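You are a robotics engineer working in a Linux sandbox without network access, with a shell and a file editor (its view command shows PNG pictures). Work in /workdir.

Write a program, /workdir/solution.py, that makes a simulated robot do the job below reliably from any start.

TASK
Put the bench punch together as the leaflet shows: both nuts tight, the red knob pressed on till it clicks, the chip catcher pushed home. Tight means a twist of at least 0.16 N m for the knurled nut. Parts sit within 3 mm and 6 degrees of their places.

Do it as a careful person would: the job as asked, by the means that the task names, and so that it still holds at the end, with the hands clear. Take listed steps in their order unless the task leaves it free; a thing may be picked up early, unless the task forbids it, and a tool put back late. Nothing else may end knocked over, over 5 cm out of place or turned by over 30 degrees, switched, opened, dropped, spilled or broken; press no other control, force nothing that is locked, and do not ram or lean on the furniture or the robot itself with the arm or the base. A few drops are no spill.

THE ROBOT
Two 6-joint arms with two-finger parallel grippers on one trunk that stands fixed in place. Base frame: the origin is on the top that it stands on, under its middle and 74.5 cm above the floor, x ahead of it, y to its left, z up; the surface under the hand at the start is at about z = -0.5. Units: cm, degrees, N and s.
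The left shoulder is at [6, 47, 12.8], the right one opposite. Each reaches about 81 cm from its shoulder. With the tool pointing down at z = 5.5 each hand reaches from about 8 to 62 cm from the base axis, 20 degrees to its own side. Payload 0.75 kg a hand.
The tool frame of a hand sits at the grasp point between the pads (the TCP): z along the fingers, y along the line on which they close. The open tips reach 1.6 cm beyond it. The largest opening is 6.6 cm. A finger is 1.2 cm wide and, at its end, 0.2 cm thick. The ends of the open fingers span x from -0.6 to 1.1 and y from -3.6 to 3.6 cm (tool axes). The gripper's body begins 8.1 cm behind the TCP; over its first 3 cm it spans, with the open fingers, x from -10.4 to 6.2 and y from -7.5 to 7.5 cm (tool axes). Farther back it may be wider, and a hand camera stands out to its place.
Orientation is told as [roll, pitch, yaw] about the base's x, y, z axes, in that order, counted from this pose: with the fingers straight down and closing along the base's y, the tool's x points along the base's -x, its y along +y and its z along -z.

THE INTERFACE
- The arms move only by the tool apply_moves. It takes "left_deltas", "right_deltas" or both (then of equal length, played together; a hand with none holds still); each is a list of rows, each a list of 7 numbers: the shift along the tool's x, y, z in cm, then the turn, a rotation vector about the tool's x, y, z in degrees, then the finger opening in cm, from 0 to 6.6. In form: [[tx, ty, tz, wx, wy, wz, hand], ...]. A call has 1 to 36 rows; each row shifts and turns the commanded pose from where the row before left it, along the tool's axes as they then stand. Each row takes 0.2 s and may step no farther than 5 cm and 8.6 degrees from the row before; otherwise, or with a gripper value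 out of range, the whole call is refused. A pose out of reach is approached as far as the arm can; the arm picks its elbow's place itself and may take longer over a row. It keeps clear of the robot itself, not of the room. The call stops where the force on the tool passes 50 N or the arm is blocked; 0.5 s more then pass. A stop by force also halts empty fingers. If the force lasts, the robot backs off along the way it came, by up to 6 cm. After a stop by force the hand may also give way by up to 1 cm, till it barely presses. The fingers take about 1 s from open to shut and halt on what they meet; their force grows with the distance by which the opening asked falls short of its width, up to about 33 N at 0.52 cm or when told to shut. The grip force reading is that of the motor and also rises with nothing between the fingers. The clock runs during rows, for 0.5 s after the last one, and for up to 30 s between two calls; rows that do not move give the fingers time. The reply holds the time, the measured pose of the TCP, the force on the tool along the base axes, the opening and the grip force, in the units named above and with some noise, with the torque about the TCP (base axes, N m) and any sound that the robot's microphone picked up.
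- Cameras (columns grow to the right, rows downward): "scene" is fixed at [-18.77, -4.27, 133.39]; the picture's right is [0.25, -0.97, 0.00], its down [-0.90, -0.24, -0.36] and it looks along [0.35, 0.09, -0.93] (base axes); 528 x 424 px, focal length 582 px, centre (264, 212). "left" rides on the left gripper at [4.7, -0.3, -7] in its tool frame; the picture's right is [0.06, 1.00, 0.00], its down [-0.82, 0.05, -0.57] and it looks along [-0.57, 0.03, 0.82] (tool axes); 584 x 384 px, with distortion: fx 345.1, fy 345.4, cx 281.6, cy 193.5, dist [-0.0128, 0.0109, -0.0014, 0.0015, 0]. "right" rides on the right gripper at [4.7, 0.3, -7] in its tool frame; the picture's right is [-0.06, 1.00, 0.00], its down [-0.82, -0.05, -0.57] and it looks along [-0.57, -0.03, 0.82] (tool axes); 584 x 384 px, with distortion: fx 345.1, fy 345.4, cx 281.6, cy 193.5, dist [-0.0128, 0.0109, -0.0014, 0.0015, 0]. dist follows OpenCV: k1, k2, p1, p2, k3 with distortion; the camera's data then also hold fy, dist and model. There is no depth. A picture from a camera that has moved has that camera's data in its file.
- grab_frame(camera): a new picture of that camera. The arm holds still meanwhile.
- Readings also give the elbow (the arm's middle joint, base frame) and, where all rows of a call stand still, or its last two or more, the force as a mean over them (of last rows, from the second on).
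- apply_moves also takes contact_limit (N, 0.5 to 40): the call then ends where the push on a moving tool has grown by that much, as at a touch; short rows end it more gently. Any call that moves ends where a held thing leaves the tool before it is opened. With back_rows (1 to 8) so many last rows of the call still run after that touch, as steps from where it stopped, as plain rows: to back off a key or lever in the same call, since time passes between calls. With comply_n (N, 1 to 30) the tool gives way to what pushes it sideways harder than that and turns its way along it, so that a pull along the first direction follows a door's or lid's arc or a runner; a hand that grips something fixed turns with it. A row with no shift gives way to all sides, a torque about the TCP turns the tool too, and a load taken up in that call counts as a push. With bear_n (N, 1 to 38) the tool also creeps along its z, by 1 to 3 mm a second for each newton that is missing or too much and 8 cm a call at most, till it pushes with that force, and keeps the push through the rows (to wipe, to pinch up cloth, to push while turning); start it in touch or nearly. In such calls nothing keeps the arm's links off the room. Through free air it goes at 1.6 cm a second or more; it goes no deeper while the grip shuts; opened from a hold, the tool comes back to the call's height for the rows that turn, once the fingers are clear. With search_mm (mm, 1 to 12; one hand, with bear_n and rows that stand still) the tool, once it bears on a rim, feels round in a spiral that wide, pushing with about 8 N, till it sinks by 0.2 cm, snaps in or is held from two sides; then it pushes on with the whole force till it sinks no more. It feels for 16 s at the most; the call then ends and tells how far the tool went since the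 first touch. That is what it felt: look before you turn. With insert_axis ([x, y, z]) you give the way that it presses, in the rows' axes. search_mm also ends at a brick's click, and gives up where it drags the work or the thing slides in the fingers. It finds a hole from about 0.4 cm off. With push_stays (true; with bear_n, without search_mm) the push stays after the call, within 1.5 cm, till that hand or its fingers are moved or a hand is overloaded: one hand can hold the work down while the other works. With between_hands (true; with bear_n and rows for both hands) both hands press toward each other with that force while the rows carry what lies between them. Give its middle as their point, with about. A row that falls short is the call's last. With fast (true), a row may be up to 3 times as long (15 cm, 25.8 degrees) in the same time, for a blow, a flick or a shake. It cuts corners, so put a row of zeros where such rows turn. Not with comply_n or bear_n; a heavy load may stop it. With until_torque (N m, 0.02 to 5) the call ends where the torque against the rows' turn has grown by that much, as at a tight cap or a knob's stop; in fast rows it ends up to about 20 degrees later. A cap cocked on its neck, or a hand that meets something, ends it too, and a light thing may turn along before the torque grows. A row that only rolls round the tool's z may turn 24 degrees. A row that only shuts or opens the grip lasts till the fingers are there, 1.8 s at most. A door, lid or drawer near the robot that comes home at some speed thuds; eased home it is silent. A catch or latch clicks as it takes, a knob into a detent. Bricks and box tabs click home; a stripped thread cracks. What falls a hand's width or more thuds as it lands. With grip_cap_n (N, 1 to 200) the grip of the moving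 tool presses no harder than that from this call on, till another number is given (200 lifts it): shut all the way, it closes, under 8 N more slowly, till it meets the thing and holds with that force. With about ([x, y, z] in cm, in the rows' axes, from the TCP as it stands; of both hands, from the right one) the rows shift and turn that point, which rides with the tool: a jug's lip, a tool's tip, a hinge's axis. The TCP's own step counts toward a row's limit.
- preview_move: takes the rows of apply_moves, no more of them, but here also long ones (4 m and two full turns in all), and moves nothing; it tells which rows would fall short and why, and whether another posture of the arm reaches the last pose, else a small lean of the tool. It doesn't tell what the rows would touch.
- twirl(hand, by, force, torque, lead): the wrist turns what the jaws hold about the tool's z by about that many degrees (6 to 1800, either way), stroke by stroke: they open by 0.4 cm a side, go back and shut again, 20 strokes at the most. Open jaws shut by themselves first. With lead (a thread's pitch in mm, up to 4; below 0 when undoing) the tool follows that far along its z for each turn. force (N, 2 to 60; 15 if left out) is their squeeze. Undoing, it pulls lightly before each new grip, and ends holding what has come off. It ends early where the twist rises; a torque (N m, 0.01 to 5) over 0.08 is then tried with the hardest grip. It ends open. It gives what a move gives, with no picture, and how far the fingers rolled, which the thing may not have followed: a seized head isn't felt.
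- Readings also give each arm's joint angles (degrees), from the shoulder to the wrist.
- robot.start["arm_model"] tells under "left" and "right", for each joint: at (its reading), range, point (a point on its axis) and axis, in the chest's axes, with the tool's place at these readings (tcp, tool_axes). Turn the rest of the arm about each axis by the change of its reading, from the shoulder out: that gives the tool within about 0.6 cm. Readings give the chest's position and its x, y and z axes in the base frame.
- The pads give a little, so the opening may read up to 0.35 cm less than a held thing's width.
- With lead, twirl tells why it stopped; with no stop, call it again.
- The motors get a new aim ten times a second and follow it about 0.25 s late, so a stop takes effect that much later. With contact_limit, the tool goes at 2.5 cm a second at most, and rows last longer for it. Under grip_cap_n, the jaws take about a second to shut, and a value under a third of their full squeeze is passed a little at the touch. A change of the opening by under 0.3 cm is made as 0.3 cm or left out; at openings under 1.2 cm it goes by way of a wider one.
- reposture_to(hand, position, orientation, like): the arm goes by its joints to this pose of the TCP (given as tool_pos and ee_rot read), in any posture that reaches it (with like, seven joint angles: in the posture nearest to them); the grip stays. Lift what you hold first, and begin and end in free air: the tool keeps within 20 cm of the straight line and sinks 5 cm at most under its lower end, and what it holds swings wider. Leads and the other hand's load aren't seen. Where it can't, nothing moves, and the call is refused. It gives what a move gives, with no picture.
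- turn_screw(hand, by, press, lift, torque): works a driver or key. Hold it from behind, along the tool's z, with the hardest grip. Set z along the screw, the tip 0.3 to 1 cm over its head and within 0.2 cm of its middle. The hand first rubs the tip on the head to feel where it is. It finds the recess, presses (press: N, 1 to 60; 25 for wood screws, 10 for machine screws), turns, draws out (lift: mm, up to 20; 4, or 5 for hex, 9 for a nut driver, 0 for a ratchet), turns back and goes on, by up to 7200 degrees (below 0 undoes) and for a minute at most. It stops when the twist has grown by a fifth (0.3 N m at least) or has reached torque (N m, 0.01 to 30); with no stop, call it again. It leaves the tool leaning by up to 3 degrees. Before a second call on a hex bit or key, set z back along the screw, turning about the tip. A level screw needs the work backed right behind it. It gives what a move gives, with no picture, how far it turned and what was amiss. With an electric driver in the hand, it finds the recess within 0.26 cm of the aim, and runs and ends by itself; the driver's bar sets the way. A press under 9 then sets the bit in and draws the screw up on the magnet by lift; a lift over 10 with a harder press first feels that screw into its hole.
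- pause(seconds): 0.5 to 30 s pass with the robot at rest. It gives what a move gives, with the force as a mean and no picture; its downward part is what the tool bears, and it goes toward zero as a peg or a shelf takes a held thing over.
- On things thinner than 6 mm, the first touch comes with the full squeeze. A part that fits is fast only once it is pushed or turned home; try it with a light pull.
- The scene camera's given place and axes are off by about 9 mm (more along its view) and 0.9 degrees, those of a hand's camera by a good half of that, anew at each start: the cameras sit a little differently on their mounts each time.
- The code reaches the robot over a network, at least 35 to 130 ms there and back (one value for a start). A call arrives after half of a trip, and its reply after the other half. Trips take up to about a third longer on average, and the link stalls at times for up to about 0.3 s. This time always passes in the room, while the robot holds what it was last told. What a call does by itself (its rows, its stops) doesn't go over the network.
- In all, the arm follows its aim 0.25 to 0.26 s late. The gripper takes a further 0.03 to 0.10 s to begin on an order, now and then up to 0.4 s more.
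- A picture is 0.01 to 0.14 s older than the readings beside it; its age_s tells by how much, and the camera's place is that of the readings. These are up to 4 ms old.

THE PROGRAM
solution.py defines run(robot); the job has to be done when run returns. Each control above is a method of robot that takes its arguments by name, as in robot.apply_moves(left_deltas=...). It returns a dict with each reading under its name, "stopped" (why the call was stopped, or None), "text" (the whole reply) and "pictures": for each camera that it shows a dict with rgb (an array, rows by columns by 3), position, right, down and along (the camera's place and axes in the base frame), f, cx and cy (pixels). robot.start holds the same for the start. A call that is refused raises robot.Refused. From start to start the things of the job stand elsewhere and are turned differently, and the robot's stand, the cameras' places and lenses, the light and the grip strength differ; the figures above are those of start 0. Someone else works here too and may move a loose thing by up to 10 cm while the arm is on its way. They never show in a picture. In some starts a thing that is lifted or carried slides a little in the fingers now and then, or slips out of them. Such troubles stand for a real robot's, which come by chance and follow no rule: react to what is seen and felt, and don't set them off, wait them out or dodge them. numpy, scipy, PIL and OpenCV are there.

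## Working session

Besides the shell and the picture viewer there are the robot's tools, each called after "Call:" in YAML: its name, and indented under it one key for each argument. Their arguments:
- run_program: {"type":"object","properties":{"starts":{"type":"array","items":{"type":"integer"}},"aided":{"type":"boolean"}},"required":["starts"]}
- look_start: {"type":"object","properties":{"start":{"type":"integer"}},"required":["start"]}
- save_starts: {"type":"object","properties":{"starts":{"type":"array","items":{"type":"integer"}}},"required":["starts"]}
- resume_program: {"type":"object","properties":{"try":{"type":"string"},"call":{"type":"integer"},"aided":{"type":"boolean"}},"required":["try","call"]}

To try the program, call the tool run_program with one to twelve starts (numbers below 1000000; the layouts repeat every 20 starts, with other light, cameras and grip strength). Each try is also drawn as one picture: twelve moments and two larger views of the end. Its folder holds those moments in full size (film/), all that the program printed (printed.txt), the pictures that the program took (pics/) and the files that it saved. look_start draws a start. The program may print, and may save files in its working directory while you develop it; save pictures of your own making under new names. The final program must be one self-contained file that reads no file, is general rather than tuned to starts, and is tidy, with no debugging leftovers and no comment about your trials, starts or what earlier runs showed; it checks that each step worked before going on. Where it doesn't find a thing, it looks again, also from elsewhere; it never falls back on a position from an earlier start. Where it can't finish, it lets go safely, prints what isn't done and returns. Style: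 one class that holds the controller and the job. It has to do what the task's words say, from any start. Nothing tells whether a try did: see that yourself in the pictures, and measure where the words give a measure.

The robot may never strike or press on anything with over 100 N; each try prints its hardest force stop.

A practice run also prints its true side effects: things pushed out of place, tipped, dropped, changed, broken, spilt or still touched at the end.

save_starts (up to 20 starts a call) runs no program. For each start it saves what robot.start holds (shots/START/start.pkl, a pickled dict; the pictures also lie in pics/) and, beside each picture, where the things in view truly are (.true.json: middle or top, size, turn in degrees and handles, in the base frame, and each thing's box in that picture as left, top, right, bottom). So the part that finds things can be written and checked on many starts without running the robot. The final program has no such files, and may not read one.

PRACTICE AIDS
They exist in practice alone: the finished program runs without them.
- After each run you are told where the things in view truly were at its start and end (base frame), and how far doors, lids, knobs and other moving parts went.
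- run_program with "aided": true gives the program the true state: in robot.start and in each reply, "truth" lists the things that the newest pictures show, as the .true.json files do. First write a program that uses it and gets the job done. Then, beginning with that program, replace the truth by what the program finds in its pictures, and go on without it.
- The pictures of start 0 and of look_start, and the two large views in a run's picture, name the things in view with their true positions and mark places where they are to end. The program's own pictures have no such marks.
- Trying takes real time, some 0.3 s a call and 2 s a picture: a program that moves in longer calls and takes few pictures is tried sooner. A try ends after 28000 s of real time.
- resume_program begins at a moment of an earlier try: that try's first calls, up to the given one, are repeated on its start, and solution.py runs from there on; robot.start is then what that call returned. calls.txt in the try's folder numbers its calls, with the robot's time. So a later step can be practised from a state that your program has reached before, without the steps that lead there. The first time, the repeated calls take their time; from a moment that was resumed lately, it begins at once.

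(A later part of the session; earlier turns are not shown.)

```bash
cd /workdir && cmp solution.py tmp/final_049.py && echo same && ls runs | tail -15 && wc -l src/*.py
```

```text
same
045_start95
045_start97
046_start68
047_start68
048_start68
049_start108
049_start111
049_start112
049_start113
049_start114
049_start115
049_start116
049_start117
049_start118
049_start119
    83 src/a_math.py
   245 src/b_edges.py
   104 src/c_arm.py
   130 src/d_parts.py
   282 src/f_move.py
   463 src/g_see.py
   227 src/h_hand.py
   419 src/i_job.py
  1953 total
```

```bash
cd /workdir && ls runs/049_start108 runs/049_start108/pics | head -60; cat runs/049_start108/printed.txt; grep -n -i "stop\|force" runs/049_start117/calls.txt | head -20; head -5 runs/049_start117/calls.txt
```

```text
runs/049_start108:
calls.txt
film
film.png
pics
printed.txt
solution.py

runs/049_start108/pics:
000_left.json
000_left.png
000_right.json
000_right.png
000_scene.json
000_scene.png
004_left.json
004_left.png
006_left.json
006_left.png
010_left.json
010_left.png
012_left.json
012_left.png
015_left.json
015_left.png
018_left.json
018_left.png
020_left.json
020_left.png
023_left.json
023_left.png
025_left.json
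025_left.png
027_left.json
027_left.png
030_left.json
030_left.png
032_left.json
032_left.png
034_left.json
034_left.png
037_left.json
037_left.png
039_left.json
039_left.png
044_right.json
044_right.png
046_right.json
046_right.png
049_right.json
049_right.png
051_right.json
051_right.png
054_right.json
054_right.png
056_right.json
056_right.png
059_right.json
059_right.png
061_right.json
Stopped, as no bush was found. Not fitted: bush, guide, spring, spring, pin, pin, bar, nut, nut, knob, catcher.
1 3.9 s apply_moves
2 8.7 s apply_moves
3 8.8 s grab_frame
4 12.9 s apply_moves
5 13.0 s grab_frame
```

```bash
cd /workdir && cat src/g_see.py
```

```text
    # ------------------------------------------------------------------------ looking

    def look(self, hand):
        picture = self.robot.grab_frame(camera=hand.name)["pictures"][hand.name]
        view = make_view(picture)
        view.hand, view.read = hand, inverse(hand.chain, camera_pose(picture) @ hand.told_mount)
        view.load = self.load_of(hand)
        if view.read is None:
            view.read = hand.read
        mask_fingers(view, hand.finger_mount, hand.width)
        return view

    def camera(self, view):
        """The pose of the bench in a view's camera frame."""
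        if view.hand is None:
            return view.fixed
        return view.hand.mount @ inv(forward(view.hand.chain, view.read + view.hand.offsets))

    def stance(self, hand, point, lean, roll, spin):
        """An orientation of the tool at a point: leaning away from the shoulder and sideways, spun about itself."""
        return turn(EZ, heading(point - hand.chain.shoulder)) @ turn(EX, roll) @ turn(EY, 180 - lean) @ turn(EZ, spin)

    def effort(self, hand, joints):
        return np.abs(joints - self.joints(hand)).max() / 100

    def look_at(self, hand, point, distance, cost, ignore=()):
        """Take a picture of a point from the free place with the least cost(line of sight, tool pose).

        If there is none at this distance, it is tried from farther off.
        """
        options, lens = [], inv(hand.mount)
        for angles in itertools.product((-10, 5, 20, 35, 50), (-20, 0, 20), range(-160, 161, 20)):
            pose = self.stance(hand, point, *angles)
            pose = shift(point - apply(pose @ lens, EZ * distance)) @ pose
            joints = self.solve(hand, pose)
            if joints is not None:
                options.append((cost((pose @ lens)[:3, 2], pose) + self.effort(hand, joints), joints, pose @ lens))
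        for _, joints, eye in sorted(options, key=lambda option: option[0]):
            sight_line = point + np.outer(np.arange(2.5, distance, 0.5), -eye[:3, 2])
            if (self.room_at(sight_line, ignore).min() > 0.3
                    and self.clearances(hand, [joints], hand.width, self.load_of(hand)).min() > TRAVEL_GAP
                    and self.route(hand, joints) is not None and not self.fouls_stand(hand, joints, OPEN)):
                self.travel(hand, joints)
                return [self.look(hand)]
        return self.look_at(hand, point, distance + 5, cost, ignore) if distance < 25 else []

    def fit(self, thing, views, pose, spread, reaches=(8, 5, 3, 2, 2), pivot=None):
        """Fit a thing to the views; spread counts along the axes of the pivot, or else along the thing's own."""
        pivot, sightings = pose if pivot is None else pivot, []
        for view in views:
            camera = self.camera(view)
            view.blockers = [(other, inv(camera @ other.pose)) for other in self.things if other.pose is not None]
            if view.load:
                view.blockers.append((view.load[0], inv(view.hand.mount @ view.load[1])))
            sightings.append((view, thing, camera, inv(pivot) @ pose))
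            if thing is self.base:
                sightings += [(view, rider, camera, inv(pivot) @ pose @ STEPS[rider.step].seat)
                              for rider in self.fitted()]
        found = fit_pose(pivot, sightings, spread, reaches)
        found.kind, found.pose = thing.kind, found.pose @ inv(pivot) @ pose
        found.merit = (found.count * (1 - 0.4 / max(found.share, 0.01)) * thing.shape.spacing
                       * (1 + 0.4 * (thing.kind == "spring")))
        return found

    def match(self, shape, views, poses, offsets, blur, detail=70):
        """Try each pose at all offsets; returns (score, pose at its best offset) with the best first."""
        cameras, ranking = [self.camera(view) for view in views], []
        for pose in poses:
            sums, counts = np.zeros((2, len(offsets)))
            for view, camera in zip(views, cameras):
                placed, steps = camera @ pose, offsets @ camera[:3, :3].T
                middles = apply(placed, shape.middle) + steps
                ahead = np.all(np.abs(middles[:, :2]) < middles[:, 2:] * [0.85, 0.6] + norm(shape.high - shape.middle),
                               axis=1)
                if not ahead.any():
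                    continue
                points, tangents = outline(shape, apply(inv(placed), -steps[ahead].mean(0)))
                if len(points):
                    chosen = np.linspace(0, len(points) - 1, detail).astype(int)
                    fits, seen = match_shifts(view, apply(placed, points[chosen]), tangents[chosen] @ placed[:3, :3].T,
                                              steps[ahead], blur)
                    sums[ahead] += fits
                    counts[ahead] += seen
            scores = sums / (counts + 0.5 * detail * np.sqrt(len(views)) + 1)
            ranking.append((scores.max(), shift(offsets[scores.argmax()]) @ pose))
        return sorted(ranking, key=lambda entry: -entry[0])

    # ------------------------------------------------------------------------ calibration

    def calibrate_mount(self, hand):
        """Find where the camera really sits from the fingers in its picture."""
        fingers, view = finger_edges(hand.width), make_view(self.robot.start["pictures"][hand.name])
        told, offsets = hand.told_mount, lattice(span(1.6, 0.08), span(1.6, 0.08), span(2.4, 0.2))
        fits, _ = match_shifts(view, apply(told, fingers.shape.points[::3]),
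                               fingers.shape.tangents[::3] @ told[:3, :3].T, offsets, 2.5)
        hand.mount = hand.finger_mount = fit_pose(shift(offsets[fits.argmax()]) @ told,
                                                  [(view, fingers, np.eye(4), np.eye(4))], [0.4] * 3 + [0.3] * 3).pose

    def sight(self, thing, view, guesses, reaches=(10, 6, 4, 3, 2, 2)):
        """Note where one picture shows a fixture, as a clue to the errors of the joints' readings."""
        self.sightings = [old for old in self.sightings if old.read is not view.read or old.thing is not thing]
        found = max((self.fit(thing, [view], guess, [1.5] * 3 + [4] * 3, reaches) for guess in guesses),
                    key=lambda fit: fit.count * fit.share)
        if found.share > 0.45 and found.count > 70:
            noise = found.covariance + np.diag([0.05] * 3 + [0.15] * 3) ** 2
            self.sightings.append(Record(thing=thing, hand=view.hand, read=view.read, seen=self.camera(view) @ found.pose,
                                         whiten=inv(np.linalg.cholesky(noise))))
            if thing.pose is None:
                thing.pose = self.on_table(found.pose)

    def adjust(self):
        """Solve for the joint offsets, camera mounts, table height and fixture poses that explain all sightings."""
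        fixtures = self.all_of(*FIXTURES)
        spread = np.r_[np.tile([2.0] * 6 + [0.05] * 3 + [0.3] * 3, 2), 1.0, [100.0] * 3 * len(fixtures)]
        for tolerance in (100, 30, 10, 4, 4, 4):
            strayed = np.hstack([np.r_[hand.offsets, to_twist(inv(hand.finger_mount) @ hand.mount)] for hand in self.hands]
                                + [self.table + 0.5, np.zeros(3 * len(fixtures))])
            slopes, gaps = [np.diag(1 / spread)], [-strayed / spread]
            for sighting in self.sightings:
                hand, pose = sighting.hand, sighting.thing.pose
                *frames, tool = link_frames(hand.chain, sighting.read + hand.offsets)
                slope = np.zeros((6, len(spread)))
                arm, place = 12 * (hand is self.hands[1]), 25 + 3 * FIXTURES.index(sighting.thing.kind)
                for joint, (link, axis) in enumerate(zip(frames, JOINT_AXES)):
                    slope[:, arm + joint] = -adjoint(inv(pose) @ link)[:, 3 + axis]
                slope[:, arm + 6:arm + 12] = adjoint(inv(pose) @ tool)
                slope[[2, 0, 1, 5], [24, place, place + 1, place + 2]] = 1
                gap = sighting.whiten @ to_twist(inv(hand.mount @ inv(tool) @ pose) @ sighting.seen)
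                sighting.error = norm(gap)
                weight = (1 + (sighting.error / tolerance) ** 2) ** -0.5
                slopes.append(weight * sighting.whiten @ slope)
                gaps.append(weight * gap)
            step = np.linalg.lstsq(np.vstack(slopes), np.hstack(gaps), rcond=None)[0]
            for hand, change in zip(self.hands, step[:24].reshape(2, 12)):
                hand.offsets, hand.mount = hand.offsets + change[:6], hand.mount @ from_twist(change[6:])
            self.table += step[24]
            for thing, (x, y, yaw) in zip(fixtures, step[25:].reshape(-1, 3)):
                if thing.pose is not None:
                    thing.pose = thing.pose @ from_twist([x, y, step[24], 0, 0, yaw])

    def calibrate_arm(self, hand):
        """Look at the base from many sides and learn from it how far the joints are from their readings."""
        base, middle, views = self.base, np.array([28, 0, self.table]), []
        for distance, *angles in ((38, 25, 0, 150), (29, 20, 20, 100), (30, 5, 0, 40), (34, 5, -20, -20),
                                  (26, 25, 20, -80), (24, 40, -15, -150)):
            point = middle if base.pose is None else apply(base.pose, EZ * DECK_Z)
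            wish = self.stance(hand, point, *np.multiply(angles, (1, -SIDES[hand.name], -SIDES[hand.name])))
            for view in self.look_at(hand, point, distance, lambda _, pose: 9 * norm((pose - wish)[:3, :3]), [base]):
                if base.pose is None:
                    poses, reach = [shift(middle) @ turn(EZ, yaw) for yaw in range(0, 360, 5)], 16
                else:
                    poses, reach = [base.pose @ turn(EZ, yaw) for yaw in span(12, 4)], 6
                ranking = self.match(base.shape, [view], poses, lattice(span(reach, 0.5), span(reach, 0.5)), 3, 200)
                self.sight(base, view, [pose for _, pose in ranking[:reach // 2]])
                self.adjust()
                views.append(view)
        if base.pose is None:
            raise RuntimeError("the base was not found")
        for view in views:
            self.sight(base, view, [base.pose], (5, 3, 2, 2))
        self.adjust()
        log("calibrated", hand.name, hand.offsets, self.table, np.array([s.error for s in self.sightings]))  #dbg
        return views

    # ------------------------------------------------------------------------ finding things

    def floor_at(self, points):
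        """The height of what lies under each point: the table, a board, the base or a flat part."""
        heights = np.full(len(points), self.table)
        for thing in self.all_of(*FIXTURES, *FLAT):
            if thing.pose is not None:
                local = apply(inv(thing.pose), np.c_[points[:, :2], heights])[:, :2]
                for box in thing.shape.boxes:
                    inside = np.all((local > box[:2, 0]) & (local < box[:2, 1]), axis=1)
                    top = local @ thing.pose[2, :2] + thing.pose[2, 2] * box[2, 1] + thing.pose[2, 3]
                    heights = np.where(inside, np.maximum(heights, top), heights)
        return heights

    def views_of(self, point, views, most):
        """The views that show a point best: near, and with its surroundings in the picture."""
        ranking = []
        for view in views:
            local = apply(self.camera(view), point + lattice(span(1.5, 1.5), span(1.5, 1.5)))
            view.blockers = [(thing, inv(self.camera(view) @ thing.pose))
                             for thing in self.all_of("base", "leaflet") if thing.pose is not None]
            ranking.append((in_sight(view, local).mean() ** 2 / norm(local[4]), view))
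        return [view for worth, view in sorted(ranking, key=lambda entry: -entry[0])[:most] if worth > 0.008]

    def warmth(self, points, views):
        """How much redder than blue the views show each point: near 1 for yellow and red, 0 for grey."""
        sums, counts = np.zeros((2, len(points)))
        for view in views:
            local, view.blockers = apply(self.camera(view), points), []
            red, _, blue = np.float32(sample(view.rgb, project(view, local))).T
            seen = in_sight(view, local)
            sums, counts = sums + seen * (red - blue) / (red + 10), counts + seen
        return sums / np.maximum(counts, 1)

    def find_leaflet(self, views):
        """Find the leaflet, and with it the wall at its back, so that the arms keep clear of both."""
        leaflet, wall = self.all_of("leaflet", "wall")
        poses = [turn(EZ, yaw - 90) @ turn(EX, 61) for yaw in span(30, 2)]
        offsets = lattice(np.arange(32, 66, 0.6), span(36, 0.6), [self.table + 0.4])
        best = max((self.fit(leaflet, views, pose, [0.5] * 3 + [1] * 3)
                    for _, pose in self.match(leaflet.shape, views, poses, offsets, 4, 150)[:5]), key=lambda fit: fit.merit)
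        log("leaflet", best.share, best.merit, best.pose[:3, 3])  #dbg
        if best.merit > max(20, leaflet.merit):
            leaflet.pose, leaflet.merit = best.pose, best.merit
            wall.pose = self.on_table(best.pose @ shift(leaflet.shape.high * EY)) @ shift(0, 5, 0)

    def strange_edges(self, view, opaque):
        """For each pixel: direction and curl of the edges that no known thing explains, and whether the bench shows."""
        camera, view.blockers = self.camera(view), []
        known = [thing for thing in self.things if thing.pose is not None]
        rows, columns = np.indices(view.free.shape)[:, 2::4, 2::4]
        rays = np.c_[columns.ravel(), rows.ravel(), np.ones(rows.size)] @ inv(view.lens).T * 90
        clear = np.uint8(apply(inv(camera), unit(rays) * 46)[:, 2] < self.table)
        for thing in [Record(kind="stand", shape=STAND, pose=np.eye(4))] + known:
            if thing.kind in ("stand", "leaflet", *opaque):
                back = inv(camera @ thing.pose)
                clear[hidden_by(thing.shape, apply(back, rays), back[:3, 3], 1.5 if thing.kind == "leaflet" else 0.35)] = 0
        free = view.free * cv2.resize(clear.reshape(rows.shape), view.free.shape[::-1])
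        edges = np.float32(edge_field(view, 0)) * free[..., None]
        for thing in known:
            for pixel in visible_edges(view, thing, camera @ thing.pose)[1]:
                cv2.circle(edges, np.round(pixel).astype(int).tolist(), 5, (0, 0), -1)
        strength = norm(edges, axis=2, keepdims=True)
        spread = cv2.GaussianBlur(np.dstack([edges, strength]) * strength ** 2 / 1e4, (0, 0), 9)
        curl = spread[..., 2] - norm(spread[..., :2], axis=2)
        return np.dstack([cv2.GaussianBlur(edges, (0, 0), 5) * 12, (curl - np.median(curl)) * free, free])

    def overviews(self, views, heights, opaque=SOLID):
        """The strange edges of all views merged as if seen from far above, once for each height over the table."""
        downward = frame(np.c_[-EY, -EX, -EZ], [30, 0, 1000 + self.table])
        lens, totals = np.array([[4000, 0, 240], [0, 4000, 128], [0, 0, 1.0]]), np.zeros((len(heights), 256, 480, 4))
        for view in views:
            edges, link = self.strange_edges(view, opaque), self.camera(view) @ downward
            spin = heading([link[0, 0] + link[1, 1], link[1, 0] - link[0, 1]])
            edges[..., :2] = edges[..., :2] @ turn(EZ, 2 * spin)[:2, :2]
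            for total, height in zip(totals, heights):
                warp = view.lens @ (link[:3, :3] @ inv(lens) * (1000 - height) + np.outer(link[:3, 3], EZ))
                total += cv2.warpPerspective(edges, warp, (480, 256), flags=cv2.WARP_INVERSE_MAP)
        rows, columns = np.indices((256, 480)).reshape(2, -1)
        points = apply(downward, np.c_[columns, rows, np.ones(len(rows))] @ inv(lens).T * 1000)
        return [Record(hand=None, fixed=inv(downward), lens=lens, points=points,
                       fields={1: np.int16(np.dstack([2 * mean[..., :2] * (mean[..., 3:] > 0), np.ones((256, 480))]))},
                       density=cv2.GaussianBlur(mean[..., 2], (0, 0), 1.5).ravel())
                for mean in totals / (totals[..., 3:] + 0.7)]

    def settle_flat(self, thing, views, pose):
        """The best fit of a board or a flat part near a pose; a part may lean on something."""
        free, views = thing.kind in FLAT, self.views_of(pose[:3, 3], views, 6)
        offsets = lattice(span(2.4, 0.3), span(1.2, 0.3), span(1.2 * free, 0.3)) @ pose[:3, :3].T
        poses = [pose @ about(thing.shape.middle, turn(EX, roll) @ turn(EY, pitch))
                 for roll in span(30 * free, 10) for pitch in span(4 * free, 4)]
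        guesses = [pose] + [guess for _, guess in self.match(thing.shape, views, poses, offsets, 3, 100)[:3]]
        spread = [1] * 3 + [0.2 + 6 * free] * 2 + [4]
        best = max((self.fit(thing, views, guess, spread) for guess in guesses), key=lambda fit: fit.merit)
        if thing.kind == "catcher":
            guesses = [best.pose @ shift(nudge) @ about(1.135 * EY, turn(EZ, yaw))
                       for yaw in (0, 180) for nudge in (0 * EZ, *0.2 * np.eye(3), *-0.2 * np.eye(3))]
            best = max((self.fit(thing, views, guess, spread, (4, 3, 2, 2)) for guess in guesses), key=lambda fit: fit.merit)
        return best

    def find_flat(self, thing, views):
        """Search the views for a board or a flat part, anywhere and turned any way."""
        thing.pose, top, ranking, fits = None, np.median(thing.shape.boxes[:1 + 3 * (thing.kind == "catcher"), 2, 1]), [], []
        lifts = np.array([0.0] if thing.kind in BOARDS else [0, 0.8, 1.7])
        turns = [turn(EZ, yaw) for yaw in range(0, 180 if thing.kind in ("bar", "guide") else 360, 3)]
        offsets = lattice(np.arange(8, 58, 0.7), span(56, 0.7), [self.table])
        if thing.kind in FLAT:
            offsets = offsets[(self.warmth(offsets + 2 * EZ, views) > 0.4) == (thing.kind == "bar")]
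        for lift, overview in zip(lifts, self.overviews(views, lifts + top)):
            ranking += self.match(thing.shape, [overview], turns, offsets + lift * EZ, 1, 80)
        while ranking and len(fits) < 6:
            _, pose = max(ranking, key=lambda entry: entry[0])
            ranking = [entry for entry in ranking if norm((entry[1] - pose)[:2] * [10, 0, 0, 1]) > 1.5]
            fits.append(self.settle_flat(thing, views, pose))
            fits[-1].merit *= fits[-1].pose[2, 3] > self.table - 0.4
        best = max(fits, key=lambda fit: fit.merit)
        log("flat", thing.kind, best.share, np.array([f.merit for f in fits]), best.pose[:3, 3])  #dbg
        if best.merit > 10:
            thing.pose = best.pose

    def identify(self, views, spot):
        """The best fit of any round part still to be fitted, lying in any way, to what the views show at a spot."""
        views, fits = self.views_of(spot, views, 4), []
        if not views:
            return None
        floors = np.unique(np.round(self.floor_at(spot + lattice(span(1.6, 0.8), span(1.6, 0.8))), 1))[:3]
        blur = 2 if norm(apply(self.camera(views[0]), spot)) > 20 else 3
        for kind in sorted({step.kind for step in self.open_steps()} & set(ROUND)):
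            part, steps = make_thing(kind), span(1.6, 0.2) * (1.5 if kind == "knob" else 1)
            offsets = lattice(spot[0] + steps, spot[1] + steps, floors)
            poses = [resting(part.shape, turn(EZ, 360 * i / count) @ turn(EY, tilt))
                     for tilt, count in RESTS[kind] for i in range(count)]
            for _, pose in self.match(part.shape, views, poses, offsets, blur, 48)[:4]:
                fits.append(self.fit(part, views, pose, [0.5] * 3 + [10, 10, 0.01], (6, 4, 3, 2, 2)))
        return max(fits, key=lambda fit: fit.merit - 3 * (self.missing(fit.kind) <= 0), default=None)

    def gather(self, views, opaque=SOLID):
        """Add to the known things the round parts that the views show where edges curl for no known reason."""
        tried = [np.zeros(3)]
        for _ in range(4):
            overviews = self.overviews(views, (0.8, 1.8, 3.0) if opaque is SOLID else (1.8, 4.0, 6.5), opaque)
            points, density = overviews[0].points, np.max([overview.density for overview in overviews], axis=0)
            density *= (points[:, 0] > 1) & (cdist(points, tried).min(1) > 1.3)
            for _ in range(7):
                if density.max() < 1.2 or sum(part.merit > SURE for part in self.all_of(*ROUND)) >= ROUND_PARTS:
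                    return
                tried.append(points[density.argmax()])
                found = self.identify(views, np.r_[tried[-1][:2], self.floor_at(tried[-1][None]) + 1])
                log("spot", density.max(), tried[-1][:2], found and (found.kind, round(found.merit), round(float(found.share), 2)))  #dbg
                density *= norm(points - tried[-1], axis=1) > 3.2
                if found and found.merit > SURE / 2:
                    self.note(make_thing(found.kind, found.pose, found.merit))

    def note(self, part):
        """Keep a newly seen round part in mind; of two that would fill the same room, the surer one stays."""
        core = 0.8 * part.shape.points + 0.2 * part.shape.middle
        rivals = [other for other in self.all_of(*ROUND) if other.pose is not None and other is not part
                  and distance_to(other.shape, apply(inv(other.pose) @ part.pose, core)).min() < 0]
        if all(rival.merit < part.merit for rival in rivals):
            self.forget(part, *rivals)
            self.things.append(part)

    def forget(self, *parts):
        self.things = [thing for thing in self.things if not any(thing is part for part in parts)]

    def survey(self, hand, places, facing=0):
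        """Pictures from above of the places (x, y), if need be with the camera facing a given way along x."""
        self.park(self.other(hand))
        hand.opening = OPEN
        return [view for x, y in places for view in self.look_at(
            hand, np.array([x, y, self.table]), 29, lambda sight, _: 6 * abs(sight[2] + 0.9) - 4 * facing * sight[0],
            self.all_of(*BOARDS, *SOLID))]

    def learn_bench(self):
        """Calibrate both arms and find out where everything lies."""
        views = []
        for hand in self.hands:
            self.calibrate_mount(hand)
        for hand in self.hands:
            self.park(self.other(hand))
            self.find_leaflet(self.calibrate_arm(hand))
            views += self.survey(hand, SURVEY * [1, SIDES[hand.name]])
        for view in views:
            self.sight(self.base, view, [self.base.pose])
        self.adjust()
        for kind in ("parts board", "bar", "catcher", "bar board", "guide"):
            self.find_flat(self.all_of(kind)[0], views)
        for reaches in ((10, 6, 4, 3, 2, 2), (4, 3, 2)):
            for board in self.lying(*BOARDS):
                board.pose = self.on_table(board.pose)
                for view in views:
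                    self.sight(board, view, [board.pose], reaches)
            self.adjust()
        for part in self.lying(*FLAT):
            part.pose = self.fit(part, self.views_of(part.pose[:3, 3], views, 5), part.pose, [0.5] * 3 + [3] * 3).pose
        log("bench", self.hands[0].offsets, self.hands[1].offsets, self.table, self.base.pose[:2, 3], heading(self.base.pose[:, 0]))  #dbg
        self.sightings = []
        self.gather(views)

    def lying(self, *kinds):
        """The things of these kinds that lie loose at a known place."""
        return [thing for thing in self.all_of(*kinds) if thing.pose is not None and thing.step is None]

    def fitted(self):
        return [thing for thing in self.things if thing.step is not None]

    def on_table(self, pose):
        return shift(pose[:2, 3], self.table) @ turn(EZ, heading(pose[:3, 0]))

    def nearer_hand(self, point):
        return min(self.hands,
                   key=lambda hand: norm(hand.chain.shoulder - point) + 0.5 * norm(self.tool(hand)[:3, 3] - point))

    def close_view(self, hand, part, views):
        """One more picture of a part from near by, from a side that the views do not show yet."""
        sights = [inv(self.camera(view))[:3, 2] for view in views]
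        self.park(self.other(hand))
        hand.opening = OPEN
        return self.look_at(hand, middle_of(part), 24 if part.kind in FLAT else 15, lambda sight, _: (
            3 * abs(sight[2] + 0.75) + 5 * sum(max(0, sight @ other - 0.7) for other in sights)), [part])

    def inspect(self, part):
        """Look at a loose part until it is plain what it is and how it lies; False if it is not there."""
        spot, pose, kind, views, found = middle_of(part), part.pose, part.kind, [], None
        for count in range(1, 5):
            views += self.close_view(self.nearer_hand(spot), part, views)
            if count > 1:
                part.pose = None
                found = self.settle_flat(part, views, pose) if kind in FLAT else self.identify(views, spot)
                part.pose = pose
                if found and (found.merit > 11 or found.merit < count):
                    break
        log("inspect", kind, len(views), *((found.kind, found.share, found.merit, "tilt", angle_between(found.pose[:3, 2], EZ), found.pose[:3, 3], (found.pose - pose)[:3, 3]) if found else ()))  #dbg
        if not found or found.merit < 5:
            self.lose(part, spot)
            return False
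        part.kind, part.shape, part.pose = found.kind, SHAPES[found.kind], found.pose
        part.merit = SURE * (found.merit > 11) + 1.6 * found.merit
        if kind in ROUND:
            self.note(part)
        return part.kind == kind

    def lose(self, part, spot):
        self.last_seen[part.kind], part.pose, part.step = spot, None, None
        if part.kind in ROUND:
            self.forget(part)

    def missing(self, kind):
        """How many of the parts of a kind that are still to be fitted lie at no known place."""
        return sum(step.kind == kind for step in self.open_steps()) - len(self.lying(kind))

    def comb(self, kind, views):
        """Search the views for a missing part, and take a closer look at doubtful things."""
        if kind in FLAT:
            return self.find_flat(self.all_of(kind)[0], views)
        for opaque in (SOLID, ROUND):
            if self.missing(kind) > 0:
                self.gather(views, opaque)
                self.clear_doubts(kind)

    def clear_doubts(self, kind):
        for part in self.lying(*ROUND):
            if kind in ROUND and part.merit <= SURE and self.missing(kind) > 0:
                self.inspect(part)

    def search(self, kind):
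        """Look for a missing part: around where it was last seen, among the doubtful things, then everywhere."""
        spot = self.last_seen.pop(kind, None)
        if spot is not None and self.missing(kind) > 0:
            self.comb(kind, self.survey(self.nearer_hand(spot), spot[:2] + [(0, 0), (-7, -7), (-7, 7), (7, 7), (7, -7)]))
        if not self.lying(kind):
            self.clear_doubts(kind)
        for facing in (1, -1):
            if not self.lying(kind):
                self.comb(kind, [view for hand in self.hands
                                 for view in self.survey(hand, WIDE_SURVEY * [1, SIDES[hand.name]], facing)])
        if not self.lying(kind):
            raise RuntimeError("no %s was found" % kind)

    def track_base(self, views, reach=1.5):
        """Follow the base, which slides easily; returns its pose as these views show it."""
        base, steps = self.base, span(reach, 0.08 + reach / 40)
        parts = [(base.shape, 0 * EZ)] + [(part.shape, STEPS[part.step].seat[:3, 3]) for part in self.fitted()]
        punch = make_shape(boxes=np.vstack([shape.boxes + place[:, None] for shape, place in parts]),
                           rods=np.vstack([shape.rods + [x, y, 0, z, z] for shape, (x, y, z) in parts]))
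        poses = [base.pose @ turn(EZ, yaw) for yaw in span(4 * reach, 1.5 + reach / 24)]
        guesses = [pose for _, pose in self.match(punch, views, poses, lattice(steps, steps), 3, 400)[:2 + int(reach / 3)]]
        stayed, *moved = [self.fit(base, views, guess, [0.15, 0.15, 0.06, 0.3, 0.3, 0.5]) for guess in [base.pose] + guesses]
        found = max(moved + [stayed], key=lambda fit: max(1.15 * fit.merit + 3, 11) if fit is stayed else fit.merit)
        log("  base", found.share, found.count, found is stayed, to_twist(inv(base.pose) @ found.pose))  #dbg
        if found.merit < -6:
            raise RuntimeError("the base is not where it was")
        if found.merit < 2:
            return base.pose
        base.pose = self.on_table(found.pose)
        for part in self.fitted():
            part.pose = base.pose @ STEPS[part.step].seat
        return found.pose
```

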